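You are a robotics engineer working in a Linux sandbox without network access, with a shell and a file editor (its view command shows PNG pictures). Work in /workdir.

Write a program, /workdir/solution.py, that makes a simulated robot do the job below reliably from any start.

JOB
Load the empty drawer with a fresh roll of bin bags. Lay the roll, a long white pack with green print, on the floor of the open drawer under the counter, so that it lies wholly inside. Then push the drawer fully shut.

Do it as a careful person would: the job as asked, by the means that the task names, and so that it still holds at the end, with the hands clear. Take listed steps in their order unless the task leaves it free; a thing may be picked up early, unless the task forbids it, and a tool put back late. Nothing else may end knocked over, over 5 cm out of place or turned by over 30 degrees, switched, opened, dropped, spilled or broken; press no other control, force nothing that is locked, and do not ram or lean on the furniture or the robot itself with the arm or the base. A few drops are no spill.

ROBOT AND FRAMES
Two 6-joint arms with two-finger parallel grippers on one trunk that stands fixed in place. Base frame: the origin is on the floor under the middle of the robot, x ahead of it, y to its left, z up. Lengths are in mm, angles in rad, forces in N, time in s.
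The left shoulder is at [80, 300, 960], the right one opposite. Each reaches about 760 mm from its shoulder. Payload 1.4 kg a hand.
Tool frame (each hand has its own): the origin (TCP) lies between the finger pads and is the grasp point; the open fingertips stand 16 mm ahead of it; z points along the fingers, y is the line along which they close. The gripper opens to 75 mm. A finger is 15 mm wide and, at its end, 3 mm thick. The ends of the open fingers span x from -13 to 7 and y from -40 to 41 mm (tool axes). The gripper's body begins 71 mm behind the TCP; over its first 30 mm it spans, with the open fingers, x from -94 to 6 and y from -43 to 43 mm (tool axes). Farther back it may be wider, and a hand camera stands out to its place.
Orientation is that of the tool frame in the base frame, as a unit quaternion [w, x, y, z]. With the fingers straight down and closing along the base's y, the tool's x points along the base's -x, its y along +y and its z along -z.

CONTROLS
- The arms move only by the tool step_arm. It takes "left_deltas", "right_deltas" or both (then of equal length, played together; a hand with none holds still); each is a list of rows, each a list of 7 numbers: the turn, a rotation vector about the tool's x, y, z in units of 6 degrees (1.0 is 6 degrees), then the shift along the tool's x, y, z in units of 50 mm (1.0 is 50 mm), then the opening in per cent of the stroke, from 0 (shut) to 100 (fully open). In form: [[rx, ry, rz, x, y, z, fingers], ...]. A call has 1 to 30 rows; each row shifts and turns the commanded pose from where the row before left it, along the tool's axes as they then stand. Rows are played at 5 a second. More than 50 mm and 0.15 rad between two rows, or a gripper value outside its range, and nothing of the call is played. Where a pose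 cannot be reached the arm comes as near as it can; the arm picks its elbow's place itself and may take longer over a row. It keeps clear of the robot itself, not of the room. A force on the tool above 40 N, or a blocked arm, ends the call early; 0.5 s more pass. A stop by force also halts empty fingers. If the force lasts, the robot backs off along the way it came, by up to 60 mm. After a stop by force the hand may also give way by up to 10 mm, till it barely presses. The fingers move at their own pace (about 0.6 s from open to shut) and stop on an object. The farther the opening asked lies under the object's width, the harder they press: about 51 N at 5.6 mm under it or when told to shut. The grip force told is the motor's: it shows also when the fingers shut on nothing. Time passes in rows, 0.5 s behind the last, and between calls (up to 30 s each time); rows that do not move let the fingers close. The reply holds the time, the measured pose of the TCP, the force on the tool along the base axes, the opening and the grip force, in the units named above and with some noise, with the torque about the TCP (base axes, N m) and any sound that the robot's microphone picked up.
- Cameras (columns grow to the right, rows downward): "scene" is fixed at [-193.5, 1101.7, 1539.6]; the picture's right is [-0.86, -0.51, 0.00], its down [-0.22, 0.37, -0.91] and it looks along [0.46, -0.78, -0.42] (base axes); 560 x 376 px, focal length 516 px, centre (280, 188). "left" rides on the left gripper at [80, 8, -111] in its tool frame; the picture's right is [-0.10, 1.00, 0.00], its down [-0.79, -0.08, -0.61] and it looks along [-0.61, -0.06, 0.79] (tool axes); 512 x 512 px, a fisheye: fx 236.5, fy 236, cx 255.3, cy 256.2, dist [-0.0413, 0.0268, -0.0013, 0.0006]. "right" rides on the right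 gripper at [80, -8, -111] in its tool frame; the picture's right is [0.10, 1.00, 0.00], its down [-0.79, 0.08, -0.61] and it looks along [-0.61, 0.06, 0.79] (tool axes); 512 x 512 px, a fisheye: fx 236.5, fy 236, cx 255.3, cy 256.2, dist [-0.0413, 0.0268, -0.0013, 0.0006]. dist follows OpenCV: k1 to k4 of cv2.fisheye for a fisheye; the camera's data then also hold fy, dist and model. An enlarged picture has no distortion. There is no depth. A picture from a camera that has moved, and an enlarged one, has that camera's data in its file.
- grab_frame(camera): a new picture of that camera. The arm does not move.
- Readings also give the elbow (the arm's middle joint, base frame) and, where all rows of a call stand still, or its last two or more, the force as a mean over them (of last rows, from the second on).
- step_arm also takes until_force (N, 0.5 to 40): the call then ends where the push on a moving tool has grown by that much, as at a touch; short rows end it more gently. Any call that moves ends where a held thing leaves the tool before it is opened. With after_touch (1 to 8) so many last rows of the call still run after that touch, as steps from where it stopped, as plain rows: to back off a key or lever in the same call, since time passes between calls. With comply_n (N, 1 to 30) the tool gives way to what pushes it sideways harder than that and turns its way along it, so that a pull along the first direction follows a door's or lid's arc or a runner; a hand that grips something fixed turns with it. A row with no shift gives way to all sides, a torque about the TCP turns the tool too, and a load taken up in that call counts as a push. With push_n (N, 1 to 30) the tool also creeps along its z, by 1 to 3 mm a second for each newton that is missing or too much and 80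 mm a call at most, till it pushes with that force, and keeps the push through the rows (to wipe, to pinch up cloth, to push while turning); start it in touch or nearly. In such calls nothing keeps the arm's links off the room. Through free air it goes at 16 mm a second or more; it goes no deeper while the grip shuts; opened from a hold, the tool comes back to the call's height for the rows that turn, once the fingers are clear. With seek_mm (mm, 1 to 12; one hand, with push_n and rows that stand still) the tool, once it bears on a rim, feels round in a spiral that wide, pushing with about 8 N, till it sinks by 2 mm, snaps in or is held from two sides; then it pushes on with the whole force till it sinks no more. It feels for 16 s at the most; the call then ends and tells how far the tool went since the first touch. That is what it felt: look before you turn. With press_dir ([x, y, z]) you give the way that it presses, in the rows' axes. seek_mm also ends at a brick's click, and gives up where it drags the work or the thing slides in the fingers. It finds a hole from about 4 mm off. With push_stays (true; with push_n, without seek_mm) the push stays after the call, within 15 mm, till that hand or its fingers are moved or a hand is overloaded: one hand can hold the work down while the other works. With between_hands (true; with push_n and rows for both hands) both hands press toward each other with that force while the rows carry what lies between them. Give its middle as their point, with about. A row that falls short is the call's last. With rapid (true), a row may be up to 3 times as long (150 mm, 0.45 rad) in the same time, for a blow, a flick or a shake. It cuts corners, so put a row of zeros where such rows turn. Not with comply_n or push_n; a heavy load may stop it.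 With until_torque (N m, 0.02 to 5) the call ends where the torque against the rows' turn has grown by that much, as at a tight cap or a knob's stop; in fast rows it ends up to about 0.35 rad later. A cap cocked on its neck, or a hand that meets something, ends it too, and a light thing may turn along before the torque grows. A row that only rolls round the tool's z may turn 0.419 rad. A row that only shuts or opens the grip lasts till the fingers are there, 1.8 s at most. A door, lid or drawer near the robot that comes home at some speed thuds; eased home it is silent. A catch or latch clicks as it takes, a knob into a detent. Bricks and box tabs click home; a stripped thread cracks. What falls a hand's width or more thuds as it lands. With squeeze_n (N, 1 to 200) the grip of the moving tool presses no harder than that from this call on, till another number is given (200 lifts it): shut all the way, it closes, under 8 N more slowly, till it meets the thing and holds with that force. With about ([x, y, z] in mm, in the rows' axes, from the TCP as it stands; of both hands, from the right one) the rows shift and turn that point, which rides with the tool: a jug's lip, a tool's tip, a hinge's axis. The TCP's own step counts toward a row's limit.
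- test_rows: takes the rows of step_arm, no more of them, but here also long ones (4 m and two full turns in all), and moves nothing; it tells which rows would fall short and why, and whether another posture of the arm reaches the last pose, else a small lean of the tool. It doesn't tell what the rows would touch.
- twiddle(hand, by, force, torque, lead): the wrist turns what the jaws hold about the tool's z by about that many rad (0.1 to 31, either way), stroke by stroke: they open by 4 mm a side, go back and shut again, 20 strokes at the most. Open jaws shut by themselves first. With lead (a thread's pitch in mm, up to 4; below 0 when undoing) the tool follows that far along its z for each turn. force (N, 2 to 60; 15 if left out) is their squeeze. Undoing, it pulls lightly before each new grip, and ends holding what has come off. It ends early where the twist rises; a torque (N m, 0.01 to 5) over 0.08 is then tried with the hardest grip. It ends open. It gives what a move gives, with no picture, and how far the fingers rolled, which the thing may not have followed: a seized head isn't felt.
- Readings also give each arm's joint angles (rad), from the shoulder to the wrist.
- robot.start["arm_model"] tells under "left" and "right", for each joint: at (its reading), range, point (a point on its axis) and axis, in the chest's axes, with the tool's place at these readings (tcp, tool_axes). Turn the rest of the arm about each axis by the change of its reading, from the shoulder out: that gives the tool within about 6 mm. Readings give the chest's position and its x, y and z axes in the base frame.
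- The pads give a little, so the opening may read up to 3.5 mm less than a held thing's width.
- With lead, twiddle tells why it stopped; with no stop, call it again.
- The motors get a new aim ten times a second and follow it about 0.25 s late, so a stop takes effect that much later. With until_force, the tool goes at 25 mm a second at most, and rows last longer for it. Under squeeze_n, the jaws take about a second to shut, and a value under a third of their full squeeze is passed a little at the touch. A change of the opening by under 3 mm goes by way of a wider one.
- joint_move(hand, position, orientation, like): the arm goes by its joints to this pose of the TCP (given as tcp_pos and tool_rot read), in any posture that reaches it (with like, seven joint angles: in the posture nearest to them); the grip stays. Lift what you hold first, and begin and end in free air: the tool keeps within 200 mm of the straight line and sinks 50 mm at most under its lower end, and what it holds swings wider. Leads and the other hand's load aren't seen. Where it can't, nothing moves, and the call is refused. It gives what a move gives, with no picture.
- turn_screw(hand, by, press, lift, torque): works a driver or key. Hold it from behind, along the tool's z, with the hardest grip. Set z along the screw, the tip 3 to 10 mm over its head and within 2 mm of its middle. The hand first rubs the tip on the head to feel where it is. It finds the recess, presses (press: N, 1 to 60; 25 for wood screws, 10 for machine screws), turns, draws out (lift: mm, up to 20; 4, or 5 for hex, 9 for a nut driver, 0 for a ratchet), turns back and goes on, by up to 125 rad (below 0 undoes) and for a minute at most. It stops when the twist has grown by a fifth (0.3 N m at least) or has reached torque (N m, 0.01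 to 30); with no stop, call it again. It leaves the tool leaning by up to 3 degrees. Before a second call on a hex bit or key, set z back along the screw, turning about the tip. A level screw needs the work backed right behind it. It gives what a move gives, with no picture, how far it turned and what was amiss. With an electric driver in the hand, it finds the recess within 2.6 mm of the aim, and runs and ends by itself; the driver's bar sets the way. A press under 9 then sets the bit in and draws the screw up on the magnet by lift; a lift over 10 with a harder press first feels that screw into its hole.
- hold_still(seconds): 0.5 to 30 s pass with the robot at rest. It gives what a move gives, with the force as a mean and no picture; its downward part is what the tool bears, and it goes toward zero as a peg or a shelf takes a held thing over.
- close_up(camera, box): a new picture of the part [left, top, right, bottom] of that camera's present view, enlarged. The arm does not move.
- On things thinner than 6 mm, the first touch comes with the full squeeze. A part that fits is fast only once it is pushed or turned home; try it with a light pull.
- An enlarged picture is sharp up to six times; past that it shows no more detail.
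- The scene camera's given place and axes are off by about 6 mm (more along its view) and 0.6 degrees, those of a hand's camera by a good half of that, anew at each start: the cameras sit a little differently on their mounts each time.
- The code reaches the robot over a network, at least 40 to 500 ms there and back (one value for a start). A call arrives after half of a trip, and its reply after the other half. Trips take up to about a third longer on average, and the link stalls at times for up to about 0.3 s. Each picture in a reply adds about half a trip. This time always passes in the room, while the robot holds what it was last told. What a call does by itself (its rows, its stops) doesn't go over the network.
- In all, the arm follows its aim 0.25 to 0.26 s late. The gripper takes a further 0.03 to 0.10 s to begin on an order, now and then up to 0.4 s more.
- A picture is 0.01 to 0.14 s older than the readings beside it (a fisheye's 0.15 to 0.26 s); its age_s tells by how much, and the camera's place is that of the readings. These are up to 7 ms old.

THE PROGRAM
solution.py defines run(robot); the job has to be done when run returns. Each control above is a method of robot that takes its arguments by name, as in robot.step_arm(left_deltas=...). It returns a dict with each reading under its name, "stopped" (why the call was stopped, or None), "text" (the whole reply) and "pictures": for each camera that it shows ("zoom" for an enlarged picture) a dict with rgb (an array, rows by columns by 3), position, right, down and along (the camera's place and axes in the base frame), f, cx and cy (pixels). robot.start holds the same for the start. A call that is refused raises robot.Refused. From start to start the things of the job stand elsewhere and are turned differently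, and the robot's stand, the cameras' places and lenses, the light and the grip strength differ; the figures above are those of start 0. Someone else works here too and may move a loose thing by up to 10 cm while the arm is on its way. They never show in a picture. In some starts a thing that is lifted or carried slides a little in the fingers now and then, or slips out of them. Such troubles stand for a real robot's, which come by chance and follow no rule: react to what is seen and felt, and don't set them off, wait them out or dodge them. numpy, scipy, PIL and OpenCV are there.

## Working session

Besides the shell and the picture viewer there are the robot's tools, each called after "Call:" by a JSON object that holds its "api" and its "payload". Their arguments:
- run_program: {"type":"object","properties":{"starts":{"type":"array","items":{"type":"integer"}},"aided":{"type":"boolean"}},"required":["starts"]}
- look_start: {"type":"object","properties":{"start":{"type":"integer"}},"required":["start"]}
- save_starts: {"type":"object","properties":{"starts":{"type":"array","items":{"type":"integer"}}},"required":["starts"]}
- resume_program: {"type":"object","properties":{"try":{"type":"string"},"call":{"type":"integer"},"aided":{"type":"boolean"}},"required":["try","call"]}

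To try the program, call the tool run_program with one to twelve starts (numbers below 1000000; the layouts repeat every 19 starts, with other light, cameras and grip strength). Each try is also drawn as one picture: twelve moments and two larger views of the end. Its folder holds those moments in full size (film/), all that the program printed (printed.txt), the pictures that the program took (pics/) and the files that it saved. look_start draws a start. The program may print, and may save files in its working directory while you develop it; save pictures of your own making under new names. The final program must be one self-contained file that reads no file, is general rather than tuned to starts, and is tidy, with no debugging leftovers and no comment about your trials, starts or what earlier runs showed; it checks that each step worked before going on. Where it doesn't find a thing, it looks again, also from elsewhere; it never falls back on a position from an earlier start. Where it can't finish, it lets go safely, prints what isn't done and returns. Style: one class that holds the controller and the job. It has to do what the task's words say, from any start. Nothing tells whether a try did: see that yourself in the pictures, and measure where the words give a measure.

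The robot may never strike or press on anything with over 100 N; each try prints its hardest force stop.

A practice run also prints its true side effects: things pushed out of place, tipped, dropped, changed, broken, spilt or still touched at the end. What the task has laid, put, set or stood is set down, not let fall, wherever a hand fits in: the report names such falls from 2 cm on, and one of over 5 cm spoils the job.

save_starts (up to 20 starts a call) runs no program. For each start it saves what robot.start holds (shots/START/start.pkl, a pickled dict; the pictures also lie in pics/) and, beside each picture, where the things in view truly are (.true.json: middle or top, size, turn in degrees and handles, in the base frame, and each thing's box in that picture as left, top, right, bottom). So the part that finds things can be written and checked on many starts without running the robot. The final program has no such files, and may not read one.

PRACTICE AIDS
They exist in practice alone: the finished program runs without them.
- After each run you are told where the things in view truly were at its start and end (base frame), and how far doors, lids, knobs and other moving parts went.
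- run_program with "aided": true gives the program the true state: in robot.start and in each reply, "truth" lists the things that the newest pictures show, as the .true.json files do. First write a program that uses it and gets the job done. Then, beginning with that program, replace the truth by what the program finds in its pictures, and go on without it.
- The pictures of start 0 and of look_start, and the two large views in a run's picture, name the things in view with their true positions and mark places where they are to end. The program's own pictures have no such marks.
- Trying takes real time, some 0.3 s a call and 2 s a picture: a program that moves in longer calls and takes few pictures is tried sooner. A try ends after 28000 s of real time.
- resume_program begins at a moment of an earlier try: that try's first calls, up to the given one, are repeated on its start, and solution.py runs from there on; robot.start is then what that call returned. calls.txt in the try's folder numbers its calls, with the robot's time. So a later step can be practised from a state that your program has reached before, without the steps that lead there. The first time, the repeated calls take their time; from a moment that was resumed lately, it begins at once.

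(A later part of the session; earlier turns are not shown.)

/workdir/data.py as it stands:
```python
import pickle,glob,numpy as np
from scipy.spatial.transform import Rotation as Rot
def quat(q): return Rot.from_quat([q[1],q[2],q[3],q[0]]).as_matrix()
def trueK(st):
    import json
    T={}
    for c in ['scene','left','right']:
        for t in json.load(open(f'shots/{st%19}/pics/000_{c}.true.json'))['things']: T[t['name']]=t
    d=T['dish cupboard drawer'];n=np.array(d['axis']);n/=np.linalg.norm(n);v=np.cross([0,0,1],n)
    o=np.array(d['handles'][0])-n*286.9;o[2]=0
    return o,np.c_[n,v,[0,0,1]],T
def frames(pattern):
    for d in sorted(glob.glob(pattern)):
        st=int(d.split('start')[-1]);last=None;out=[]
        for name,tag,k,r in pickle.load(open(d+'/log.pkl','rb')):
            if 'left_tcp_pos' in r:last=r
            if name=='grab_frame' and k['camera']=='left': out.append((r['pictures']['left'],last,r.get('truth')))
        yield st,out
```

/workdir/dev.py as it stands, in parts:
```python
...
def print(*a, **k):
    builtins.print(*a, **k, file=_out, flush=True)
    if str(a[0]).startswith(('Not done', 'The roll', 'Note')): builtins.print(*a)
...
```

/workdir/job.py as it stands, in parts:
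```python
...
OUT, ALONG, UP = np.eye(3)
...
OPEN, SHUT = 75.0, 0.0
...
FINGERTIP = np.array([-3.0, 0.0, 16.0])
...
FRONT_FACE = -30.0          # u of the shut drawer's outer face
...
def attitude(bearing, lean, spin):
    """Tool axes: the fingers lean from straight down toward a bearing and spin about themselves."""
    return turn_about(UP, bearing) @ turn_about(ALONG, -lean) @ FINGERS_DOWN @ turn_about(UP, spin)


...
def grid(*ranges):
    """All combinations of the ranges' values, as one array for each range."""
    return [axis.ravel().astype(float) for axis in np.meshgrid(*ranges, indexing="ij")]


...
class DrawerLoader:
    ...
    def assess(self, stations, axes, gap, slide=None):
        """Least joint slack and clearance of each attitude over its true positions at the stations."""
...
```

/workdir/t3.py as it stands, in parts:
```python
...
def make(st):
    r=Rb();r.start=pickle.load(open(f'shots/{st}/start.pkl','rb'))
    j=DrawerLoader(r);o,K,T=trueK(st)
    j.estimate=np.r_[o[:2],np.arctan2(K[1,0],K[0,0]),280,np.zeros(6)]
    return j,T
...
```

```bash
cd /workdir && sed -n 330,660p job.py
```

```text
            if len(alive):
                angles, more = self.inverse(positions[alive], axes[alive])
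                slack[alive] = np.minimum(slack[alive], more)
                clear[alive] = np.minimum(clear[alive], self.clearance(angles, gap, slide))
        return slack, clear

    # ---- motion ----

    def follow(self, positions, axes, **options):
        """Lead the commanded pose through read poses; tell whether all rows were played."""
        for first in range(0, len(positions), 30):
            at, at_axes = self.aim
            rows = []
            for position, goal_axes in zip(positions[first:first + 30], axes[first:first + 30]):
                twist = capped(turn_vector(at_axes.T @ goal_axes), 0.14)
                shift = capped(at_axes.T @ (position - at), 48)
                rows.append([*(np.degrees(twist) / 6), *(shift / 50), 100 * self.gap / OPEN])
                at, at_axes = at + at_axes @ shift, at_axes @ turn(twist)
            reply = self.call("step_arm", **{f"{self.hand}_deltas": np.array(rows).tolist()}, **options)
            if reply["stopped"] or "out of reach" in reply["text"]:
                self.aim = self.read_pose()
                return False
            self.aim = at, at_axes
        return True

    def glide(self, position, axes, step=20.0, **options):
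        """Go straight to a true pose, by about one step a row, with a soft start and end."""
        angles = self.inverse(position[None], axes[None], self.reading("joint angles"))[0]
        (goal,), (goal_axes,) = self.forward(angles)[:2]
        at, at_axes = self.aim
        twist = turn_vector(at_axes.T @ goal_axes)
        count = int(max(np.linalg.norm(goal - at) / step, np.linalg.norm(twist) / 0.07)) + 2
        shares = np.linspace(0, 1, count + 1)[1:, None]
        shares -= 0.1 * np.sin(2 * np.pi * shares)
        return self.follow(at + shares * (goal - at), at_axes @ turn(shares * twist), **options)

    def swing(self, *waypoints):
        """Go by the joints through rows of joint angles."""
        for angles in waypoints:
            start = self.reading("joint angles")
            count = int(np.abs(angles - start).max() / 0.055) + 2
            positions, axes = self.forward(np.linspace(start, angles, count + 1)[1:])[:2]
            if not self.follow(positions, axes):
                return False
        return True

    def travel(self, position, axes):
        """Go through free air to a true pose, on a short way that keeps clear; tell if it did."""
        for _ in range(3):
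            start = self.reading("joint angles")
            goal, slack = self.inverse(position[None], axes[None])
            if slack[0] < 0:
                return False
            way = self.plan_way(start, goal[0])
            if way is None:
                return False
            if self.swing(*way):
                at, at_axes = self.read_pose()
                self.aim = (at + capped(self.aim[0] - at, MOST_LAG),
                            at_axes @ turn(capped(turn_vector(at_axes.T @ self.aim[1]), 0.03)))
                if np.linalg.norm(self.pose()[0] - position) < 2 * MOST_LAG:
                    return True
        return False

    def plan_way(self, start, goal):
        """Waypoints between two rows of joint angles, or None where no way is clear."""
        def least_clearance(ways):
            legs = np.linspace(ways[:, :-1], ways[:, 1:], 14, axis=2)
            clear = self.clearance(legs.reshape(-1, 7), self.gap, at_work=False)
            return clear.reshape(len(ways), -1).min(1)

        wanted = min(35, self.clearance(np.array([start, goal]), self.gap, at_work=False).min() - 3)
        if least_clearance(np.array([[start, goal]]))[0] >= wanted:
            return [goal]
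        low, high = np.transpose(self.robot.start["arm_model"][self.hand]["range"])
        margin = np.minimum(0.1, (high - low) / 2)
        random = np.random.default_rng(0)
        best = np.linspace(start, goal, 4)
        for spread in (0.4, 0.3, 0.2, 0.1):
            ways = np.tile(best, (120, 1, 1))
            ways[1:, 1:3] += random.normal(0, spread, (119, 2, 7)) * random.random((119, 1, 1))
            ways[:, 1:3] = np.clip(ways[:, 1:3], low + margin, high - margin)
            clear = least_clearance(ways)
            length = np.linalg.norm(np.diff(ways, axis=1), axis=2).sum(1)
            choice = np.argmin(length + 0.3 * np.clip(wanted - clear, 0, None))
            best, best_clear = ways[choice], clear[choice]
        return list(best[1:]) if best_clear >= min(wanted - 4, 12) else None

    def approach(self, position, axes):
        """Feel along the fingers to a true pose, making up for the joints' lag; tell if it got there."""
        lead = np.zeros(3)
        for back in (0.7 * STANDOFF, 15, 0, 0, 0):
            goal = position - back * axes[:, 2]
            if np.linalg.norm(goal - self.pose()[0]) > 4:
                free = self.glide(goal + lead, axes, 7, until_force=18)
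                lead = free * (lead + 0.8 * (goal - self.pose()[0]))
        return np.linalg.norm(self.pose()[0] - position) < 12

    def set_fingers(self, gap):
        self.gap = gap
        self.follow([self.aim[0]] * 5, [self.aim[1]] * 5)

    def grips_roll(self):
        return self.gap == SHUT and 1.2 * ROLL_RADIUS < self.reading("finger_gap") < 2.4 * ROLL_RADIUS

    # ---- seeing the furniture ----

    def take_view(self):
        """A new picture of the hand camera, with the maps that are read from it."""
        self.call("hold_still", seconds=0.5)
        picture = self.robot.grab_frame(camera=self.hand)["pictures"][self.hand]
        position, axes = self.read_pose()
        camera_axes = np.column_stack([picture["right"], picture["down"], picture["along"]])
        view = SimpleNamespace(picture=picture, angles=self.reading("joint angles"),
                               eye=axes.T @ (picture["position"] - position),
                               eye_axes=axes.T @ camera_axes)

        rgb = cv2.GaussianBlur(np.asarray(picture["rgb"], np.float32), (0, 0), 0.8)
        free = np.zeros(rgb.shape[:2], np.uint8)
        cv2.circle(free, (round(picture["cx"]), round(picture["cy"])), round(1.1 * picture["f"]), 1, -1)
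        for hull in hand_hulls(self.reading("finger_gap")):
            points = np.linspace(hull[:, None], hull[None], 6).reshape(-1, 3)
            pixels = to_pixels(picture, (points - view.eye) @ view.eye_axes)
            cv2.fillConvexPoly(free, cv2.convexHull(pixels.astype(np.int32)), 0)
        view.free = cv2.erode(free, np.ones((9, 9), np.uint8)).astype(np.float32)

        view.logs = np.log(rgb + 8)
        brightness = rgb.max(2)
        chroma = -np.diff(view.logs, axis=2)
        if self.white is None:
            lit = chroma[(view.free > 0) & (brightness > 60) & (brightness < 245)]
            warmth = lit.sum(1)
            low, high = np.percentile(warmth, [2, 12])
            self.white = np.median(lit[(warmth >= low) & (warmth <= high)], 0)
            self.warmth = max(0.5, np.percentile((lit - self.white) @ TONE, 93))
        chroma -= self.white * np.clip((255 - brightness) / 20, 0, 1)[..., None]
        red, yellow = chroma[..., 0], chroma[..., 1]
        view.tone = (chroma @ TONE / self.warmth).astype(np.float32)
        view.warm = np.clip(view.tone / 0.6 - 0.4, 0, 1) * view.free
        view.green = ((red < -0.04) & (yellow - red > 0.16)) * view.free
        view.colour = np.dstack([red, yellow, 0.6 * view.logs.mean(2)])
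        return view

    def camera(self, view, estimate=None):
        """The camera's true place and axes in the counter frame."""
        position, axes = self.pose(view.angles, estimate)
        return position + axes @ view.eye, axes @ view.eye_axes

    def project(self, view, points, estimate=None):
        eye, axes = self.camera(view, estimate)
        return to_pixels(view.picture, (points - eye) @ axes)

    def outline(self, view, estimate):
        """The points of the counter's and the drawer's edges at which the tone should change."""
        boxes = furniture(estimate[SLIDE])
        points, tangents, sliding = [], [], []
        for index, (_, low, high) in enumerate(boxes[:6]):
            for axis, ends in product(range(3), product((low, high), repeat=2)):
                run = np.arange(low[axis] + 8, high[axis] - 4, 12.0)
                edge = np.zeros((len(run), 3))
                edge[:, axis] = run
                for other, end in zip(np.delete(range(3), axis), ends):
                    edge[:, other] = end[other]
                points += list(edge)
                tangents += [np.eye(3)[axis]] * len(run)
                sliding += [index > 0] * len(run)
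        points, tangents, sliding = np.array(points), np.array(tangents), np.array(sliding)

        eye, axes = self.camera(view, estimate)
        rays, distance = unit(points - eye), np.linalg.norm(points - eye, axis=1)
        across = unit(np.cross(rays, tangents))
        ahead, ahead_distance = first_hit(boxes, eye, rays + 0.002 * across)
        behind, behind_distance = first_hit(boxes, eye, rays - 0.002 * across)
        pixels = self.project(view, points, estimate)
        tangent = self.project(view, points + tangents, estimate) - pixels
        normals = unit(tangent[:, ::-1] * [1, -1])
        side = self.project(view, points + across, estimate) - pixels
        normals *= np.sign((side * normals).sum(1))[:, None]
        keep = ((np.abs(ahead - behind) > 0.1) & (points[:, 0] > -450)
                & (np.abs(np.minimum(ahead_distance, behind_distance) - distance) < 10)
                & (sample(view.free, pixels[:, None])[:, 0] > 0.99))
        return SimpleNamespace(points=points[keep], sliding=sliding[keep], pixels=pixels[keep],
                               normals=normals[keep], ahead=ahead[keep], behind=behind[keep])

    @staticmethod
    def match_edges(view, edges, reach):
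        """How many pixels along its normal each edge point is seen, and whether it is seen."""
        offsets = np.arange(-reach - 5, reach + 5.1, 0.5)
        lines = edges.pixels[:, None] + offsets[:, None] * edges.normals[:, None]
        share = (sample(view.tone, lines) - edges.behind[:, None]) / (edges.ahead - edges.behind)[:, None]
        share = uniform_filter1d(np.clip(share, 0, 1), 9, axis=1)
        free = uniform_filter1d(sample(view.free, lines), 13, axis=1)[:, 10:-10] > 0.99
        rise = np.clip(share[:, 16:-4] - share[:, 4:-16], 0, 1) * free
        logs = sample(view.logs, lines)
        strength = rise ** 2 * (np.linalg.norm(logs[:, 11:-9] - logs[:, 9:-11], axis=2) + 0.02)
        offsets = offsets[10:-10]
        best = (strength * (1 - 0.4 * (offsets / reach) ** 2)).argmax(1)[:, None]
        peak = np.take_along_axis(strength, best, 1)
        weight = (np.abs(offsets - offsets[best]) <= 1.5) * np.clip(strength - 0.6 * peak, 0, None) + 1e-12
        return weight @ offsets / weight.sum(1), np.take_along_axis(rise, best, 1)[:, 0] > 0.4

    def fit_furniture(self, view, prior, doubt, reaches):
        """Draw the model's edges onto those of the picture, within the doubt about the prior."""
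        whiten = np.linalg.inv(np.linalg.cholesky(doubt))
        estimate = prior
        for reach in reaches:
            edges = self.outline(view, estimate)
            if len(edges.points) < 30:
                return SimpleNamespace(good=False, matched=0)
            offsets, seen = self.match_edges(view, edges, reach)
            targets = (edges.pixels * edges.normals).sum(1) + offsets
            shut_points = edges.points - np.outer(edges.sliding, estimate[SLIDE] * OUT)

            def misses(guess):
                points = shut_points + np.outer(edges.sliding, guess[SLIDE] * OUT)
                return ((self.project(view, points, guess) * edges.normals).sum(1) - targets)[seen]

            def residuals(guess):
                miss = misses(guess) / max(1, reach / 5)
                return np.r_[0.3 * np.sign(miss) * np.sqrt(np.log1p(miss ** 2)), whiten @ (guess - prior)]

            solution = least_squares(residuals, estimate, x_scale=np.sqrt(np.diag(doubt)),
                                     method="lm", max_nfev=200)
            estimate = solution.x
        matched = np.abs(misses(estimate)) < 2
        return SimpleNamespace(estimate=estimate, doubt=np.linalg.inv(solution.jac.T @ solution.jac),
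                               matched=matched.sum(), on_drawer=edges.sliding[seen][matched].sum(),
                               good=matched.sum() > max(25, 0.45 * len(seen)))

    def search_furniture(self, view):
        """The fit of the counter and the drawer to a view, without a guess; None if they aren't there."""
        tone = cv2.GaussianBlur(view.tone, (0, 0), 1.5)
        warm, white = np.clip((tone - 0.66) / 0.12, -1, 1), np.clip((0.22 - tone) / 0.12, -1, 1)
        likeness = np.dstack([warm, white, -np.maximum(warm, white)]) * view.free[..., None]
        eye, eye_axes = self.camera(view)

        def agreement(origins, heading, patches):
            score = 0
            for kind, weight, *spans in patches:
                points = origins[:, None] + np.column_stack(grid(*spans)) @ turn_about(UP, heading).T
                pixels = to_pixels(view.picture, ((points - eye) @ eye_axes).astype(np.float32))
                score += weight * sample(likeness, pixels)[..., kind].mean(1)
            return score

        span = np.linspace(-210, 210, 8)
        fixed = [(0, 28, (-25, -100, -200), np.linspace(-275, 275, 7), COUNTER_TOP),
                 (1, 27, (25, 80, 135), span[::2], 840),
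                 (1, 8, (-20, -90, -180, -300), (-330, -420), COUNTER_TOP),
                 (2, 4, (-90, -20, 60, 140), 350, 880)]
        sliding = [(0, 14, FRONT_FACE - 8, span, 865), (1, 6, FRONT_FACE - 45, span, 865),
                   (2, 6, FRONT_FACE + 60, span, 865)]
        x, y = grid(np.arange(-390, 751, 30), np.arange(-750, 751, 30))
        origins = np.column_stack([x + eye[0], y + eye[1], 0 * x])
        slides = np.arange(140.0, 480, 8)
        guesses = []
        for heading in np.radians(np.arange(0, 360, 6)):
            place = agreement(origins, heading, fixed)
            origin = origins[place.argmax()]
            front = agreement(origin + np.outer(slides, turn_about(UP, heading) @ OUT), heading, sliding)
            guesses.append((place.max() + front.max(), *origin[:2], heading, slides[front.argmax()]))

        fits = [self.fit_furniture(view, np.r_[guess[1:], np.zeros(6)], np.diag(FIRST_DOUBT ** 2),
                                   (28, 20, 14, 8, 5, 4))
                for guess in sorted(guesses, reverse=True)[:4]]
        best = max(fits, key=lambda fit: fit.matched)
        return best if best.good and best.matched > 90 and best.on_drawer > 30 else None

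    def look(self):
        """Take a view and bring the estimate up to date with it."""
        view = self.take_view()
        fading = np.r_[np.ones(7), np.full(3, 0.9)]
        prior = self.estimate * fading
        self.doubt = self.doubt * np.outer(fading, fading) + np.diag(DRIFT ** 2)
        view.fit = self.fit_furniture(view, prior, self.doubt, (16, 10, 6, 4))
        if view.fit.good:
            self.estimate, self.doubt = view.fit.estimate, view.fit.doubt
        return view

    # ---- seeing the roll ----

    def find_roll(self, view):
        """The roll's centre and axis on the counter or in the drawer, or None."""
        eye, axes = self.camera(view)
        pixels = np.argwhere(view.green)[:, ::-1].astype(float)
        rays = to_rays(view.picture, pixels) @ axes.T
        rays = rays[rays[:, 2] < -0.03][::1 + len(rays) // 2000]
        depth = first_hit(furniture(self.estimate[SLIDE]), eye, rays)[1]
        found = []
        for support, low, high in ((COUNTER_TOP, (-500, -400), (40, 320)),
                                   (DRAWER_FLOOR, (-250, -270), (self.estimate[SLIDE] - 30, 270))):
            distance = (support + ROLL_RADIUS - eye[2]) / rays[:, 2]
            spots = eye + distance[:, None] * rays
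            within = ((spots[:, :2] > low) & (spots[:, :2] < high)).all(1)
            spots = spots[within & (distance > 0) & (depth > distance - 40)]
            if len(spots) >= 15:
                spots = spots[np.linspace(0, len(spots) - 1, 50).astype(int)]
                crowd = (np.linalg.norm(spots[:, None] - spots, axis=2) < 90).sum(1)
                spots = spots[np.linalg.norm(spots - spots[crowd.argmax()], axis=1) < 200]
                found.append(self.fit_roll(view, spots))
        if not found:
            return None
        best = max(found, key=lambda roll: roll.score)
        # On the white floor of the drawer less of the outline shows.
        return best if best.score > (0.5 if best.centre[2] > COUNTER_TOP else 0.38) else None

    def fit_roll(self, view, spots):
        """Search around spots of green print for the roll's outline."""
        middle = np.median(spots, 0)
        along, across, headings = grid(np.arange(-96, 97, 12), np.arange(-36, 37, 6),
                                       np.radians(np.arange(-90, 90, 7.5)))
        places = np.column_stack([along, across, headings])
        random = np.random.default_rng(0)
        for band, spread in ((7, 1.0), (5, 0.6), (4, 0.4), (3, 0.25), (3, 0.0)):
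            frames = turn_about(UP, places[:, 2])
            centres = middle + np.einsum("nij,nj->ni", frames[..., :2], places[:, :2])
            scores = self.score_rolls(view, spots, centres, frames, band)
            best = np.argsort(-scores)[:30]
            places = np.repeat(places[best], 20, 0)
            places += spread * random.normal(0, (10, 4, 0.08), places.shape)
        return SimpleNamespace(centre=centres[best].mean(0), axis=frames[best[0], :, 0], score=scores.max())

    def score_rolls(self, view, spots, centres, frames, band):
        """How well the outlines of rolls at these places explain the picture: 1 at best."""
        eye, eye_axes = self.camera(view)
        count = len(centres)
        corners = unit(centres[:, None] + roll_shape() @ frames.swapaxes(1, 2) - eye)
        ahead = unit(corners.mean(1))
        aside = unit(np.cross(ahead, frames[..., 0]))
        facing = np.stack([aside, np.cross(ahead, aside), ahead], 2)
        angles = np.linspace(0, 2 * np.pi, 33)
        compass = np.array([np.cos(angles), np.sin(angles)])
```

```bash
cd /workdir && sed -n 660,959p job.py
```

```text
        compass = np.array([np.cos(angles), np.sin(angles)])

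        def extent(rays):
            seen = rays @ facing
            return seen[..., :2] / np.maximum(seen[..., 2:], 0.05) @ compass

        reach = extent(corners)
        polygon = np.take_along_axis(corners, reach.argmax(1)[..., None], 1)
        run = np.cumsum(np.linalg.norm(np.diff(polygon, axis=1, prepend=polygon[:, :1]), axis=2), 1)
        run = run / (run[:, -1:] + 1e-9) + 2 * np.arange(count)[:, None]
        marks = (np.arange(40) + 0.5) / 40 + 2 * np.arange(count)[:, None]
        rim = unit(np.dstack([np.interp(marks, run.ravel(), part.ravel()) for part in np.moveaxis(polygon, 2, 0)]))
        outward = unit(np.cross(np.roll(rim, -1, 1) - np.roll(rim, 1, 1), rim))
        distance = np.linalg.norm(centres - eye, axis=1)[:, None, None]
        outward *= np.maximum(band / distance, 2 / view.picture["f"])
        inner, outer, core = (to_pixels(view.picture, rays @ eye_axes)
                              for rays in (rim - outward, rim + outward, rim + ahead[:, None]))

        contrast = np.linalg.norm(sample(view.colour, inner) - sample(view.colour, outer), axis=2)
        free = np.minimum(sample(view.free, inner), sample(view.free, outer))
        edge = np.tanh(contrast / 0.35) * (1 - sample(view.warm, inner)) * (1 - sample(view.green, outer))
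        edge = (free * edge + (1 - free) * 0.3).mean(1)
        beyond = (extent(unit(spots - eye)) - reach.max(1, keepdims=True)).max(2) * distance[..., 0]
        covered = np.clip(1 - beyond / band, 0, 1).mean(1)
        return 0.7 * edge + 0.3 * covered - 0.3 * sample(view.warm, core).mean(1)

    def lies_in_drawer(self, roll):
        u, v, z = roll.centre
        depth, width, _ = roll_extent(roll.axis)
        return (z < COUNTER_TOP and u + depth < self.estimate[SLIDE] + FRONT_WALL + 12
                and abs(v) + width < DRAWER_HALF_WIDTH + 12)

    # ---- planning ----

    @staticmethod
    def grasp_poses(roll, grips):
        """Tool poses for grips (side, lean along the roll, tilt round it, offset along it).

        The third result is how far beyond the roll's axis the lower fingertip has room to go.
        """
        side, lean, tilt, offset = grips.T
        heading = np.arctan2(side * roll.axis[1], side * roll.axis[0])
        upright = turn_about(UP, heading) @ FINGERS_DOWN @ turn_about(OUT, tilt)
        tip = 16 * np.cos(lean) + np.maximum(7 * np.sin(lean), -13 * np.sin(lean))
        room = (ROLL_RADIUS - 4 - (OPEN / 2 + 3) * np.abs(np.sin(tilt))) / np.cos(tilt)
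        sink = np.clip(room, 7, tip) - tip
        positions = roll.centre + offset[..., None] * roll.axis + sink[..., None] * upright[..., 2]
        return positions, upright @ turn_about(ALONG, -lean), room

    def plan_grip(self, roll, least_clearance):
        """The most upright and central grip in reach from which the roll can be laid, or None."""
        grips = np.column_stack(grid((-1, 1), np.radians(np.arange(-30, 56, 7)),
                                     np.radians(np.arange(-35, 36, 7)), (-36, -18, 0, 18, 36)))
        positions, axes, room = self.grasp_poses(roll, grips)
        back = -STANDOFF * axes[..., 2]
        slack, clear = self.assess([positions, positions + LIFT * UP, positions + back / 2, positions + back],
                                   axes, OPEN)
        _, lean, tilt, offset = grips.T
        cost = (2 * (lean - 0.25) ** 2 + 2 * tilt ** 2 + (offset / 35) ** 2 + 0.4 * np.clip(7 - room, 0, None)
                + 4 * shortfall(slack, 0.4) + 6 * shortfall(clear, 25))
        usable = np.flatnonzero((slack > 0.03) & (clear > least_clearance))
        return next((grips[index] for index in usable[np.argsort(cost[usable])][:12]
                     if self.plan_laying(roll, positions[index], axes[index])), None)

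    def plan_laying(self, roll, position, axes):
        """The poses by which the roll, held at this pose, gets to the drawer's floor, or None."""
        opening = self.estimate[SLIDE] + FRONT_WALL
        u, v, swivel, tilt = grid(np.linspace(55, opening - 55, 6), np.arange(-90, 91, 30),
                                  np.radians(np.arange(-30, 31, 15)), np.radians((-15, 0, 15)))
        swivel += (np.arctan2(roll.axis[0], roll.axis[1]) + np.pi / 2) % np.pi - np.pi / 2
        change = turn_about(UP, swivel) @ turn_about(roll.axis, tilt)
        extent = roll_extent(change @ roll.axis)
        room = np.min([u - extent[:, 0], opening - u - extent[:, 0],
                       DRAWER_HALF_WIDTH - 10 - np.abs(v) - extent[:, 1]], axis=0)
        down = np.column_stack([u, v, np.full(len(u), DRAWER_FLOOR + ROLL_RADIUS)])
        down += change @ (position - roll.centre)
        down_axes = change @ axes
        over = down + (roll.centre[2] + LIFT - DRAWER_FLOOR - ROLL_RADIUS) * UP
        back = down - WITHDRAWAL * down_axes[..., 2]
        slack, clear = self.assess([down, over, (over + down) / 2, back, back + RISE * UP], down_axes, OPEN)
        lower_tip = OPEN / 2 * (np.abs(down_axes[:, 2, 1]) - abs(axes[2, 1]))
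        cost = (4 * shortfall(slack, 0.4) + 6 * shortfall(clear, 30) + 6 * shortfall(room, 45)
                + 0.5 * swivel ** 2 + 4 * tilt ** 2 + 0.1 * np.clip(lower_tip, 0, None)
                + np.linalg.norm(over - position, axis=1) / 1000)
        cost[(slack < 0.03) | (clear < 8) | (room < 15)] = np.inf
        best = cost.argmin()
        if np.isinf(cost[best]):
            return None

        # The roll leaves the counter only where its whole length is over the drawer.
        way = [(position + LIFT * UP, axes)]
        limit = DRAWER_HALF_WIDTH - ROLL_HALF_LENGTH - 20
        inward = position + LIFT * UP + (np.clip(roll.centre[1], -limit, limit) - roll.centre[1]) * ALONG
        if abs(roll.centre[1]) > limit and min(self.assess([inward[None]], axes[None], OPEN))[0] > 0.03:
            way.append((inward, axes))
        return way + [(over[best], down_axes[best]), (down[best], down_axes[best])]

    def plan_strokes(self):
        """Pushes on the drawer's front that go as far in as the arm can in one attitude, best first."""
        spots = np.array([(-220, 780), (-160, 780), (160, 780), (220, 780)]
                         + [(v, 845) for v in range(-210, 211, 70)], float)
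        spot, bearing, lean, spin = grid(range(len(spots)), np.radians(np.arange(-40, 41, 20)),
                                         np.radians((25, 40, 55, 70, 80)),
                                         np.radians(np.arange(-150, 181, 30)))
        axes = attitude(np.pi + bearing, lean, spin)
        shut = np.column_stack([np.full(len(spot), FRONT_FACE), spots[spot.astype(int)]]) - axes @ FINGERTIP
        slide = self.estimate[SLIDE]
        margin = np.full(len(shut), np.inf)
        strokes = []
        for end in [slide, *(end for end in (200, 130, 65) if end < slide - 50), 0]:
            alive = margin > 8
            stations = [shut[alive] + end * OUT]
            if end == slide:
                stations.append(shut[alive] + (slide + RUN_UP) * OUT)
            slack, clear = self.assess(stations, axes[alive], SHUT, end)
            margin[alive] = np.min([margin[alive], 100 * slack, clear], axis=0)
            if end < slide or end == 0:
                merit = np.minimum(margin, 21) + 0.01 * margin - 4 * bearing ** 2 - end / 50 + 3 * (end == 0)
                strokes += [SimpleNamespace(shut=shut[index], axes=axes[index], end=end, merit=merit[index])
                            for index in np.argsort(-merit)[:4] if margin[index] > 8]
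        return sorted(strokes, key=lambda stroke: -stroke.merit)

    # ---- the job ----

    def survey(self):
        """Find the counter and the drawer, with the hand on whose side they stand."""
        for self.hand, side in (("left", 1), ("right", -1)):
            self.aim = position, axes = self.read_pose()
            self.gap = OPEN
            self.glide(np.r_[position[:2], max(position[2], COUNTER_TOP + 80)], axes)
            self.gap = SHUT
            shoulder = self.robot.start["arm_model"][self.hand]["point"][0]
            for bearing in side * np.array([0, 0.4, -0.4]):
                position = np.r_[shoulder[:2], COUNTER_TOP + 220] + turn_about(UP, bearing) @ (330 * OUT)
                self.swing(self.inverse(position[None], attitude(bearing, 0.58, 0)[None])[0][0])
                self.white = None
                fit = self.search_furniture(self.take_view())
                if fit and side * fit.estimate[1] > -100:
                    self.estimate, self.doubt = fit.estimate, fit.doubt
                    return
        raise RuntimeError("the open drawer was not found")

    def go_to_view(self, eye, target):
        """Bring the hand's camera to a place from which it faces a target; tell whether it did."""
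        self.gap = SHUT
        axes = attitude(*grid(np.radians(np.arange(0, 360, 20)), np.radians((15, 35, 55, 75)),
                              np.radians(np.arange(-90, 91, 30))))
        positions = eye - axes @ HAND_CAMERA
        slack, clear = self.assess([positions], axes, SHUT)
        cost = shortfall(slack, 0.4) + shortfall(clear, 60) - axes[..., 2] @ unit(np.subtract(target, eye))
        return any(self.travel(positions[index], axes[index])
                   for index in np.argsort(cost)[:3] if slack[index] > 0.05 and clear[index] > 30)

    def seek_roll(self):
        """Look for the roll from here, then from over the counter and from before the drawer."""
        shoulder = self.to_counter(np.array(self.robot.start["arm_model"][self.hand]["point"][0]))
        near = np.clip(shoulder[1], -120, 120)
        roll = self.find_roll(self.look())
        for eye, target in (((120, near, 1200), (0, 0, 880)),
                            ((self.estimate[SLIDE], near, 1040), (-30, 0, 790)),
                            ((140, 0, 1150), (0, -near, 880)),
                            ((40, 1.8 * near, 1200), (-150, near, 910))):
            if roll is None and self.go_to_view(eye, target):
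                roll = self.find_roll(self.look())
        if roll is None:
            raise RuntimeError("the roll was not found")
        return roll

    def take_roll(self, roll, grip):
        """Shut the fingers on the roll; give it as last seen, or None after a miss."""
        self.gap = OPEN
        position, axes, _ = self.grasp_poses(roll, grip)
        if not self.travel(position - STANDOFF * axes[:, 2], axes):
            return None
        seen = self.find_roll(self.look())
        if seen is None or roll_change(roll, seen) > 22:
            return None
        seen.axis *= np.sign(seen.axis @ roll.axis)
        roll = seen
        position, axes, _ = self.grasp_poses(roll, grip)
        if self.approach(position, axes):
            seen = self.find_roll(self.look())
            if seen is None or seen.score < 0.7 or roll_change(roll, seen) < 22:
                self.set_fingers(SHUT)
                if self.grips_roll():
                    return roll
        self.let_go()
        return None

    def let_go(self):
        """Open the fingers, draw them back the way they point and raise the hand."""
        self.set_fingers(OPEN)
        position, axes = self.pose()
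        self.glide(position - WITHDRAWAL * axes[:, 2], axes, 12)
        self.glide(position - WITHDRAWAL * axes[:, 2] + RISE * UP, axes)

    def lower_to_touch(self, position, axes):
        """Lower the held roll until it rests, which it should with the tool at this pose."""
        for force, beyond in ((8, 20), (12, 30), (16, 40)):
            self.glide(position - beyond * UP, axes, 5, until_force=force)
            if self.pose()[0][2] < position[2] + 6 or not self.grips_roll():
                return

    def lay_roll(self, roll):
        """Carry the gripped roll to the drawer's floor and let go; tell whether it was set down."""
        way = self.plan_laying(roll, *self.pose())
        if way is None:
            self.let_go()
            return False
        down, down_axes = way.pop()
        for position, axes in way + [(down + 25 * UP, down_axes)]:
            arrived = any(self.glide(position, axes, 16) or not self.grips_roll() for _ in range(3))
            if not self.grips_roll():
                position, axes = self.pose()
                self.glide(position + RISE * UP, axes)
                return False
            if not arrived:
                raise RuntimeError("the way to the drawer is blocked")
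        self.lower_to_touch(down, down_axes)
        set_down = self.grips_roll()
        self.let_go()
        return set_down

    def load_drawer(self):
        """Lay the roll in the drawer, anew after a miss or a slip, until it is seen to lie there."""
        laid, times_inside = False, 0
        for _ in range(14):
            roll = self.seek_roll()
            inside = self.lies_in_drawer(roll)
            if inside and laid:
                return
            times_inside = times_inside + 1 if inside else 0
            grip = self.plan_grip(roll, 15 if inside else 5)
            if times_inside > (1 if grip is None else 4):
                print("The roll slipped into the drawer; it lies wholly inside and is left there.")
                return
            if grip is None:
                self.go_to_view((120, roll.centre[1], 1150), roll.centre)
            else:
                roll = self.take_roll(roll, grip)
                laid = roll is not None and self.lay_roll(roll)
        raise RuntimeError("the roll could not be gripped and carried")

    def push(self, stroke):
        """Push the drawer's front to the stroke's end and back off; tell whether it is home."""
        goal = stroke.shut + (stroke.end or -OVERTRAVEL) * OUT
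        self.sounds = ""
        for force in (18, 20, 24, 28):
            before = self.pose()[0][0]
            whole_way = self.glide(goal, stroke.axes, 12, until_force=force)
            position = self.pose()[0]
            left = position[0] - stroke.shut[0]
            home = left < 40 if "click" in self.sounds else left < 12 and before - position[0] < 2
            if home or whole_way:
                break
        self.estimate[SLIDE] = 0 if home else np.clip(left, 0, self.estimate[SLIDE])
        self.doubt[SLIDE, SLIDE] += 100
        self.glide(np.r_[position[0] + RUN_UP + 15, stroke.shut[1:]], stroke.axes, 12)
        return home

    def shut_drawer(self):
        """Push the drawer in with the shut fingers, in as many strokes as the arm's room asks."""
        self.gap = SHUT
        for _ in range(5):
            stroke = next((stroke for stroke in self.plan_strokes()
                           if self.travel(stroke.shut + (self.estimate[SLIDE] + RUN_UP) * OUT, stroke.axes)),
                          None)
            if stroke is None:
                raise RuntimeError("the drawer's front is out of reach")
            self.look()
            if self.push(stroke):
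                return
            self.look()
        raise RuntimeError("the drawer does not go home")

    def retire(self):
        """Put down what the hand still holds, and take it clear of everything."""
        if self.grips_roll():
            position, axes = self.pose()
            self.lower_to_touch(np.r_[position[:2], DRAWER_FLOOR + ROLL_RADIUS], axes)
            self.let_go()
        if self.doubt is not None:
            v = np.clip(self.pose()[0][1], -150, 150)
            self.go_to_view((200, v, 1200), (0, v, 880))

    def run(self):
        to_do = ["lay the roll in the drawer", "push the drawer shut"]
        try:
            self.survey()
            self.load_drawer()
            to_do.pop(0)
            self.shut_drawer()
            print("The roll lies in the drawer, and the drawer is shut.")
        except (RuntimeError, self.robot.Refused) as trouble:
            print(f"Not done: {'; '.join(to_do)} ({trouble}).")
        self.retire()


def run(robot):
    DrawerLoader(robot).run()
```

```bash
cd /workdir && cat dev.py && cat t7.py t3.py && ls runs | tail -15 && tail -30 runs/011_start22/trace.txt | cut -c1-220
```

```text
# ---------------- development wrapper ----------------
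import pickle, time, traceback
class _Proxy:
    def __init__(s, robot):
        s._r = robot; s.start = robot.start; s.Refused = robot.Refused; s.log = []; s.job = None; s.truth = {}
        s.note(robot.start)
    def note(s, r):
        for t in r.get('truth') or []: s.truth[t['name']] = t
    def __getattr__(s, name):
        def f(**k):
            r = getattr(s._r, name)(**k)
            s.note(r)
            j = s.job
            s.log.append((name, dict(est=None if j.estimate is None else j.estimate.copy(), doubt=j.doubt, white=j.white, hand=j.hand, v=2), k, dict(r)))
            if name == 'step_arm':
                h = j.hand
                rows = np.array(k.get(h + '_deltas'))
                odd = [l[:75] for l in r['text'].split('\n') if not l.startswith(('time', 'left_', 'right_', 'chest', 'left joints', 'right joints'))]
                p = j.pose(np.array(r[h + '_joint angles']))[0].round(1)
                print('   #%d step n=%d t=%.1f K' % (len(s.log), len(rows), r['time']), p, 'F', r[h + '_contact_force'], 'gap', r[h + '_finger_gap'], {a: b for a, b in k.items() if 'deltas' not in a} or '', odd or '')
            return r
        return f
def _trace(cls, name, show):
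    fn = getattr(cls, name)
    def g(self, *a, **k):
        t = time.process_time(); r = fn(self, *a, **k)
        print(name, '(%.1fs)' % (time.process_time() - t), show(self, a, r)); return r
    setattr(cls, name, g)
def _est(j):
    e = j.estimate
    if e is None: return ''
    out = 'xy %.0f %.0f head %.1f slide %.1f wrist %s shift %s' % (e[0], e[1], np.degrees(e[2]), e[3], np.degrees(e[4:7]).round(1), e[7:].round(1))
    d = j.robot.truth.get('dish cupboard drawer')
    if d:
        n = unit(np.array(d['axis'])); o = np.array(d['handles'][0]) - n * (d['now'] + 6.9)
        out += ' | true %.0f %.0f slide %.0f' % (o[0], o[1], d['now'])
    return out
def _roll(j, r):
    out = 'None' if r is None else '%s head %.1f score %.2f' % (r.centre.round(1), np.degrees(np.arctan2(r.axis[0], r.axis[1])) % 180, r.score)
    t = j.robot.truth.get('roll of trash bags'); d = j.robot.truth.get('dish cupboard drawer')
    if t and d:
        n = unit(np.array(d['axis'])); o = np.array(d['handles'][0]) - n * (d['now'] + 6.9); o[2] = 0
        K = np.c_[n, np.cross(UP, n), UP]; a = np.array([np.cos(np.radians(t['yaw'])), np.sin(np.radians(t['yaw'])), 0]) @ K
        out += ' | true %s head %.1f tilt %s' % (((t['centre'] - o) @ K).round(0), np.degrees(np.arctan2(a[0], a[1])) % 180, t['tilt'])
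    return out
np.set_printoptions(suppress=True, linewidth=200)
_trace(DrawerLoader, 'search_furniture', lambda j, a, r: r and r.matched)
_trace(DrawerLoader, 'look', lambda j, a, r: '#%d good %s matched %d %s' % (len(j.robot.log), r.fit.good, r.fit.matched, _est(j)))
_trace(DrawerLoader, 'find_roll', lambda j, a, r: _roll(j, r))
_trace(DrawerLoader, 'plan_grip', lambda j, a, r: r if r is None else (r * [1, 57.3, 57.3, 1]).round())
_trace(DrawerLoader, 'plan_laying', lambda j, a, r: r and (len(r), r[-1][0].round(), r[-1][1][:, 2].round(2), r[-1][1][:, 1].round(2)))
_trace(DrawerLoader, 'plan_strokes', lambda j, a, r: [(s.shut.round().tolist(), s.axes[:, 2].round(2).tolist(), s.end, round(float(s.merit), 1)) for s in r[:1]])
_trace(DrawerLoader, 'plan_way', lambda j, a, r: r and len(r))
_trace(DrawerLoader, 'push', lambda j, a, r: (r, _est(j)))
import builtins
_out = open('trace.txt', 'w')
def print(*a, **k):
    builtins.print(*a, **k, file=_out, flush=True)
    if str(a[0]).startswith(('Not done', 'The roll', 'Note')): builtins.print(*a)
def run(robot):
    p = _Proxy(robot); j = DrawerLoader(p); p.job = j
    try: j.run()
    finally: pickle.dump(p.log, open('log.pkl', 'wb'))
from t3 import *
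import sys
for st in (map(int,sys.argv[1:]) if sys.argv[1:] else range(19)):
    j,T=make(st);o,K,_=trueK(st);t=T['roll of trash bags']
    a=np.array([np.cos(np.radians(t['yaw'])),np.sin(np.radians(t['yaw'])),0])@K
    roll=SimpleNamespace(centre=(t['centre']-o)@K,axis=a);t0=time.time()
    try:
        g=j.plan_grip(roll,5);p,R,room=j.grasp_poses(roll,g);s,c=j.assess([p[None]],R[None],OPEN)
        L=j.plan_laying(roll,p,R);s2,c2=j.assess([L[-1][0][None]],L[-1][1][None],OPEN)
        print(st,roll.centre.round(),'grip',(g*[1,57.3,57.3,1]).round(),'room %.0f slack %.2f clear %.0f'%(room,s[0],c[0]),'| lay',len(L),L[-1][0].round(),'%.2f %.0f'%(s2[0],c2[0]),'%.1fs'%(time.time()-t0),end=' ')
    except RuntimeError as e: print(st,e,end=' ')
    t0=time.time()
    while j.estimate[SLIDE]>0:
        S=j.plan_strokes()
        if not S: print('no stroke');break
        s=S[0];print('| push',s.shut[1:].round(),s.axes[:,2].round(1),s.end,'%.0f'%s.merit,end=' ');j.estimate[SLIDE]=s.end
    print('%.1fs'%(time.time()-t0))
from job import *
from data import *
import time
np.set_printoptions(suppress=True,precision=2,linewidth=200)
class Rb: pass
def make(st):
    r=Rb();r.start=pickle.load(open(f'shots/{st}/start.pkl','rb'))
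    j=DrawerLoader(r);o,K,T=trueK(st)
    j.estimate=np.r_[o[:2],np.arctan2(K[1,0],K[0,0]),280,np.zeros(6)]
    return j,T
if __name__=='__main__':
  for st in [0,1,2,3,5,9,11,12,13,15,17]:
    j,T=make(st);t=time.time()
    v,z,az,lean,roll=grid([-230,-180,-130,150],[775],np.radians(np.arange(-75,76,15)),np.radians([20,35,50,60,70,80]),np.radians(np.arange(-120,121,30)))
    R=turn_about(UP,np.pi+az)@turn_about(ALONG,-lean)@FINGERS_DOWN@turn_about(UP,roll)
    S=[];C=[]
    for slide,du in [(280,30),(280,0),(140,0),(0,0)]:
        p=np.c_[np.full(len(v),slide+FRONT_FACE+du),v,z]-R@FINGERTIP
        s,c=j.assess(p,R,0,slide);S.append(s);C.append(c)
    S=np.array(S);C=np.array(C);G=np.minimum(S*100,C)
    def show(g):
        b=g.argmax();return '%5.1f v%4d az%4d lean%3d roll%4d n>15:%3d'%(g[b],v[b],*np.degrees([az[b],lean[b],roll[b]]).round(),(g>15).sum())
    print(st,'const',show(G.min(0)),'| start',show(G[:2].min(0)),'| end',show(G[3]),'%.1f'%(time.time()-t))
009_start5713
010_start3811
010_start5701
010_start5732
010_start9513
011_start19
011_start21
011_start22
011_start24
011_start28
011_start30
011_start32
011_start34
011_start36
011_start39
look (0.3s) #11 good True matched 153 xy 624 152 head 224.7 slide 281.7 wrist [-0.8  2.4  2.2] shift [ 2.3 -2.9  0.9] | true 632 152 slide 280
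find_roll (0.4s) [-50.3 -51.9 937. ] head 176.3 score 0.91 | true [-46. -53. 937.] head 177.0 tilt 2
plan_laying (1.0s) (3, array([ 78., -30., 799.]), array([-0.2 ,  0.54, -0.81]), array([-0.97, -0.  ,  0.24]))
plan_grip (1.5s) [ -1.  33. -14.   0.]
plan_way (0.0s) 1
   #12 step n=5 t=28.5 K [ -29.9  -92.8 1004.6] F [2.1, 0.7, 0.4] gap 74.9  
look (0.3s) #14 good True matched 126 xy 626 154 head 225.2 slide 281.2 wrist [-0.9  2.6  2.6] shift [ 1.7 -2.8  1.4] | true 632 152 slide 280
find_roll (1.2s) [-49.9 -53.8 937. ] head 176.6 score 0.93 | true [-46. -53. 937.] head 177.0 tilt 2
   #15 step n=5 t=34.4 K [-37.  -82.8 989.7] F [2.4, -0.6, 2.4] gap 74.9 {'until_force': 18} 
   #16 step n=8 t=37.4 K [-44.2 -64.  949.8] F [-6.7, 1.9, -1.2] gap 74.9 {'until_force': 18} 
   #17 step n=4 t=39.3 K [-49.7 -54.8 942.1] F [-7.6, 1.5, -0.6] gap 74.9 {'until_force': 18} 
look (0.2s) #19 good True matched 75 xy 627 156 head 225.5 slide 281.4 wrist [-0.9  2.9  2.6] shift [ 0.9 -3.1  0.5] | true 632 152 slide 280
find_roll (1.9s) [-49.1 -55.  937. ] head 177.0 score 0.89 | true [-46. -53. 937.] head 177.0 tilt 2
   #20 step n=5 t=45.9 K [-49.2 -53.9 941.9] F [-1.8, 0.6, 0.4] gap 49.4  
plan_laying (0.9s) (3, array([ 78., -30., 800.]), array([-0.21,  0.54, -0.81]), array([-0.97, -0.  ,  0.25]))
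   #21 step n=4 t=48.7 K [-45.3 -59.2 970.4] F [-8.2, 0.4, -5.1] gap 49.4  
   #22 step n=10 t=51.8 K [ 80.9 -37.6 958.3] F [2.1, -0.4, -2.0] gap 49.4  
   #23 step n=11 t=55.0 K [ 82.4 -38.4 820.1] F [0.2, 0.9, -0.8] gap 49.4  
   #24 step n=10 t=58.2 K [ 77.7 -28.8 799.2] F [0.3, -1.1, -0.5] gap 49.4 {'until_force': 8} ['stopped in row 9 (left hand): the force on the tool changed by as much as w']
   #25 step n=5 t=60.4 K [ 78.5 -30.1 798.1] F [-0.2, 0.0, -1.0] gap 74.8  
   #26 step n=5 t=62.5 K [ 86.2 -53.5 828.3] F [3.8, -2.1, -3.4] gap 74.8  
   #27 step n=5 t=64.5 K [ 88.6 -56.4 894.3] F [-1.2, 0.8, -2.8] gap 74.8  
look (0.3s) #29 good True matched 41 xy 627 156 head 225.4 slide 280.2 wrist [-0.6  2.9  2.5] shift [ 0.3 -3.  -0.3] | true 632 152 slide 280
find_roll (3.8s) [ 83.1 -31.  795. ] head 1.4 score 0.76 | true [ 85. -29. 794.] head 1.0 tilt 2
plan_strokes (1.3s) []
Not done: push the drawer shut (the drawer's front is out of reach).
plan_way (4.9s) 3
   #30 step n=17 t=81.9 K [ 70.3 -61.  969.5] F [0.6, -1.0, -1.6] gap 0.0  
   #31 step n=11 t=85.1 K [  28.8  -88.3 1026.2] F [0.9, -0.2, -1.0] gap 0.0  
   #32 step n=15 t=89.3 K [  66.9  -80.9 1161.1] F [3.2, -1.0, 0.2] gap 0.0  
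```

```bash
cd /workdir && export OMP_NUM_THREADS=1 OPENBLAS_NUM_THREADS=1 && python3 t7.py 3 && cat > t22.py <<'EOF'
from t3 import *
import sys
log=pickle.load(open('runs/011_start22/log.pkl','rb'))
j,T=make(3)
j.robot.start=pickle.load(open('shots/3/start.pkl','rb'))
print(j.robot.start['arm_model']['left']['range'])
print('true est',j.estimate)
est=log[29][1]['est'];print(est)
for name,e in (('true',j.estimate.copy()),('run',est)):
    j.estimate=e.copy()
    spots = np.array([(-220, 780), (-160, 780), (160, 780), (220, 780)] + [(v, 845) for v in range(-210, 211, 70)], float)
    spot, bearing, lean, spin = grid(range(len(spots)), np.radians(np.arange(-40, 41, 20)), np.radians((25, 40, 55, 70, 80)), np.radians(np.arange(-150, 181, 30)))
    axes = attitude(np.pi + bearing, lean, spin)
    shut = np.column_stack([np.full(len(spot), FRONT_FACE), spots[spot.astype(int)]]) - axes @ FINGERTIP
    for du in (280+30,280,200,130,0):
        s,c=j.assess([shut+du*OUT],axes,SHUT,min(du,280))
        m=np.minimum(100*s,c)
        b=np.argsort(-m)[:3]
        print(name,du,'n>8',(m>8).sum(),[(spots[int(spot[i])].tolist(),np.degrees([bearing[i],lean[i],spin[i]]).round().tolist(),round(100*s[i]),round(c[i])) for i in b])
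EOF
python3 t22.py
```

```text
3 [ -35. -141.  937.] grip [ 1. 26. -7.  0.] room 18 slack 0.64 clear 37 | lay 4 [ 99. -60. 795.] 1.17 30 2.6s | push [-162.  791.] [-0.8  0.  -0.6] 0 14 1.5s
[[-2.58309, 3.01942], [-1.53589, 2.05949], [0.0, 0.0], [0.03491, 3.05433], [-1.53589, 1.53589], [0.03491, 3.10669], [-2.05949, 2.05949]]
true est [631.87 151.87  -2.36 280.     0.     0.     0.     0.     0.     0.  ]
[627.29 155.55   3.93 280.23  -0.01   0.05   0.04   0.33  -2.95  -0.28]
true 310 n>8 70 [([-210.0, 845.0], [-20.0, 40.0, 90.0], 84, 30), ([-70.0, 845.0], [-40.0, 70.0, -60.0], 37, 27), ([-140.0, 845.0], [-20.0, 40.0, 180.0], 50, 26)]
true 280 n>8 55 [([-160.0, 780.0], [0.0, 70.0, 150.0], 26, 22), ([-140.0, 845.0], [-20.0, 55.0, 150.0], 58, 21), ([-210.0, 845.0], [0.0, 55.0, 120.0], 48, 21)]
true 200 n>8 223 [([-160.0, 780.0], [0.0, 70.0, 180.0], 35, 29), ([-210.0, 845.0], [0.0, 70.0, 180.0], 36, 28), ([-160.0, 780.0], [0.0, 70.0, 150.0], 34, 28)]
true 130 n>8 474 [([-160.0, 780.0], [0.0, 70.0, 180.0], 32, 29), ([-220.0, 780.0], [0.0, 70.0, 180.0], 32, 29), ([-140.0, 845.0], [0.0, 70.0, 180.0], 32, 29)]
true 0 n>8 93 [([-220.0, 780.0], [0.0, 70.0, 120.0], 52, 27), ([-160.0, 780.0], [0.0, 80.0, -60.0], 27, 27), ([-220.0, 780.0], [0.0, 80.0, 60.0], 32, 27)]
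run 310 n>8 71 [([-210.0, 845.0], [-20.0, 40.0, 90.0], 83, 29), ([-210.0, 845.0], [-40.0, 25.0, 90.0], 81, 28), ([-70.0, 845.0], [-40.0, 70.0, -60.0], 40, 27)]
run 280 n>8 54 [([-140.0, 845.0], [-20.0, 55.0, 150.0], 63, 21), ([-210.0, 845.0], [0.0, 55.0, 120.0], 46, 21), ([-160.0, 780.0], [0.0, 70.0, 150.0], 25, 19)]
run 200 n>8 200 [([-160.0, 780.0], [0.0, 70.0, 180.0], 40, 29), ([-160.0, 780.0], [0.0, 70.0, 150.0], 40, 28), ([-220.0, 780.0], [0.0, 70.0, 150.0], 41, 28)]
run 130 n>8 471 [([-160.0, 780.0], [0.0, 70.0, 180.0], 35, 29), ([-140.0, 845.0], [0.0, 70.0, 180.0], 35, 29), ([-220.0, 780.0], [0.0, 70.0, 180.0], 32, 29)]
run 0 n>8 93 [([-220.0, 780.0], [0.0, 70.0, 120.0], 55, 27), ([-220.0, 780.0], [0.0, 80.0, 60.0], 31, 27), ([-160.0, 780.0], [0.0, 80.0, -60.0], 26, 27)]
```

```bash
cd /workdir && export OMP_NUM_THREADS=1 OPENBLAS_NUM_THREADS=1 && python3 t7.py | cut -c1-260; ls runs/011_start22 runs/011_start22/film
```

```text
0 [ -39. -124.  937.] grip [-1. 26. -7.  0.] room 18 slack 0.59 clear 36 | lay 4 [ 99. -30. 795.] 1.01 35 2.5s | push [-217.  791.] [-0.8 -0.3 -0.6] 0 21 2.1s
1 [ -50. -186.  937.] grip [ 1. 26. -7.  0.] room 18 slack 0.68 clear 34 | lay 4 [ 99. -30. 795.] 1.23 35 2.0s | push [-157.  791.] [-0.8 -0.3 -0.6] 0 20 1.3s
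2 [ -50. -146.  937.] grip [  1.  40. -21.   0.] room 9 slack 0.56 clear 28 | lay 4 [ 80.  -0. 802.] 1.07 28 1.8s | push [152. 781.] [-0.9  0.3 -0.2] 0 24 1.7s
3 [ -35. -141.  937.] grip [ 1. 26. -7.  0.] room 18 slack 0.64 clear 37 | lay 4 [ 99. -60. 795.] 1.17 30 1.4s | push [-162.  791.] [-0.8  0.  -0.6] 0 14 1.2s
4 [ -50. -147.  937.] grip [  1.  40. -21.   0.] room 9 slack 0.56 clear 28 | lay 4 [ 80.  -0. 802.] 1.07 28 1.8s | push [152. 781.] [-0.9  0.3 -0.2] 0 24 1.9s
5 [ -50. -201.  937.] grip [ 1. 26. -7.  0.] room 18 slack 0.68 clear 27 | lay 4 [ 99. -30. 795.] 1.13 35 1.9s | push [-72. 856.] [-0.8  0.  -0.6] 65 20 | push [-163.  787.] [-0.9  0.  -0.3] 0 24 2.6s
6 [-31. -60. 937.] grip [ 1. 26. -7.  0.] room 18 slack 0.69 clear 38 | lay 3 [ 99. -30. 795.] 1.13 35 1.9s | push [-72. 856.] [-0.8  0.  -0.6] 65 20 | push [-163.  787.] [-0.9  0.  -0.3] 0 24 2.7s
7 [ -50. -170.  937.] grip [ 1. 26. -7.  0.] room 18 slack 0.69 clear 35 | lay 4 [ 99. -30. 795.] 1.13 35 2.0s | push [-72. 856.] [-0.8  0.  -0.6] 65 20 | push [-163.  787.] [-0.9  0.  -0.3] 0 24 2.7s
8 [-40. -83. 937.] grip [ 1. 26. -7.  0.] room 18 slack 0.59 clear 36 | lay 3 [ 99. -30. 795.] 1.23 35 1.5s | push [-157.  791.] [-0.8 -0.3 -0.6] 0 20 1.4s
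9 [-24. -43. 937.] grip [ -1.  33. -14.   0.] room 14 slack 0.67 clear 39 | lay 3 [ 78. -30. 799.] 1.32 32 1.6s | push [-217.  791.] [-0.8 -0.3 -0.6] 0 21 1.6s
10 [-37.  23. 937.] grip [-1. 33. -7.  0.] room 18 slack 0.60 clear 35 | lay 3 [ 99.  30. 795.] 1.27 34 1.7s | push [-72. 856.] [-0.8  0.  -0.6] 65 20 | push [-163.  787.] [-0.9  0.  -0.3] 0 24 2.4s
11 [-36. -48. 937.] grip [  1.  47. -21.   0.] room 9 slack 0.52 clear 25 | lay 3 [ 79.  -0. 801.] 1.16 25 1.5s | push [-163.  787.] [-0.9  0.  -0.3] 0 24 1.4s
12 [ -50. -180.  937.] grip [  1.  26. -14.   0.] room 14 slack 0.68 clear 33 | lay 4 [100. -60. 799.] 1.08 33 1.3s | push [-163.  787.] [-0.9  0.  -0.3] 0 24 1.4s
13 [ -50. -156.  937.] grip [ 1. 26. -7.  0.] room 18 slack 0.58 clear 35 | lay 3 [121. -60. 795.] 0.88 26 1.3s | push [-223.  790.] [-0.8  0.  -0.6] 0 24 1.4s
14 [ -50. -163.  937.] grip [ 1. 26. -7.  0.] room 18 slack 0.62 clear 35 | lay 4 [ 99. -30. 795.] 1.01 35 1.4s | push [-217.  791.] [-0.8 -0.3 -0.6] 0 21 1.3s
15 [ -43. -185.  937.] grip [-1. 19. -7.  0.] room 18 slack 0.67 clear 36 | lay 4 [ 99. -60. 795.] 1.15 36 1.6s | push [ -5. 856.] [-0.8  0.3 -0.6] 65 19 | push [-162.  788.] [-0.9  0.  -0.3] 0 24 2.4s
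16 [ -21. -175.  937.] grip [-1. 26. -7.  0.] room 18 slack 0.71 clear 42 | lay 4 [ 99. -30. 795.] 1.01 35 1.4s | push [-217.  791.] [-0.8 -0.3 -0.6] 0 21 1.3s
17 [ -50. -168.  937.] grip [ 1. 26. -7.  0.] room 18 slack 0.66 clear 35 | lay 4 [121. -60. 795.] 0.98 28 1.2s | push [-78. 849.] [-0.9  0.3 -0.3] 65 19 | push [-222.  788.] [-0.9  0.  -0.3] 0 24 2.3s
18 [ -50. -168.  937.] grip [ 1. 26. -7.  0.] room 18 slack 0.63 clear 35 | lay 4 [ 99. -30. 795.] 1.01 35 1.4s | push [-217.  791.] [-0.8 -0.3 -0.6] 0 21 1.4s
runs/011_start22:
calls.txt
film
film.png
log.pkl
pics
printed.txt
solution.py
trace.txt

runs/011_start22/film:
00_0s.png
01_6s.png
02_11s.png
03_24s.png
04_30s.png
05_38s.png
06_46s.png
07_52s.png
08_58s.png
09_82s.png
10_90s.png
11_90s.png
```

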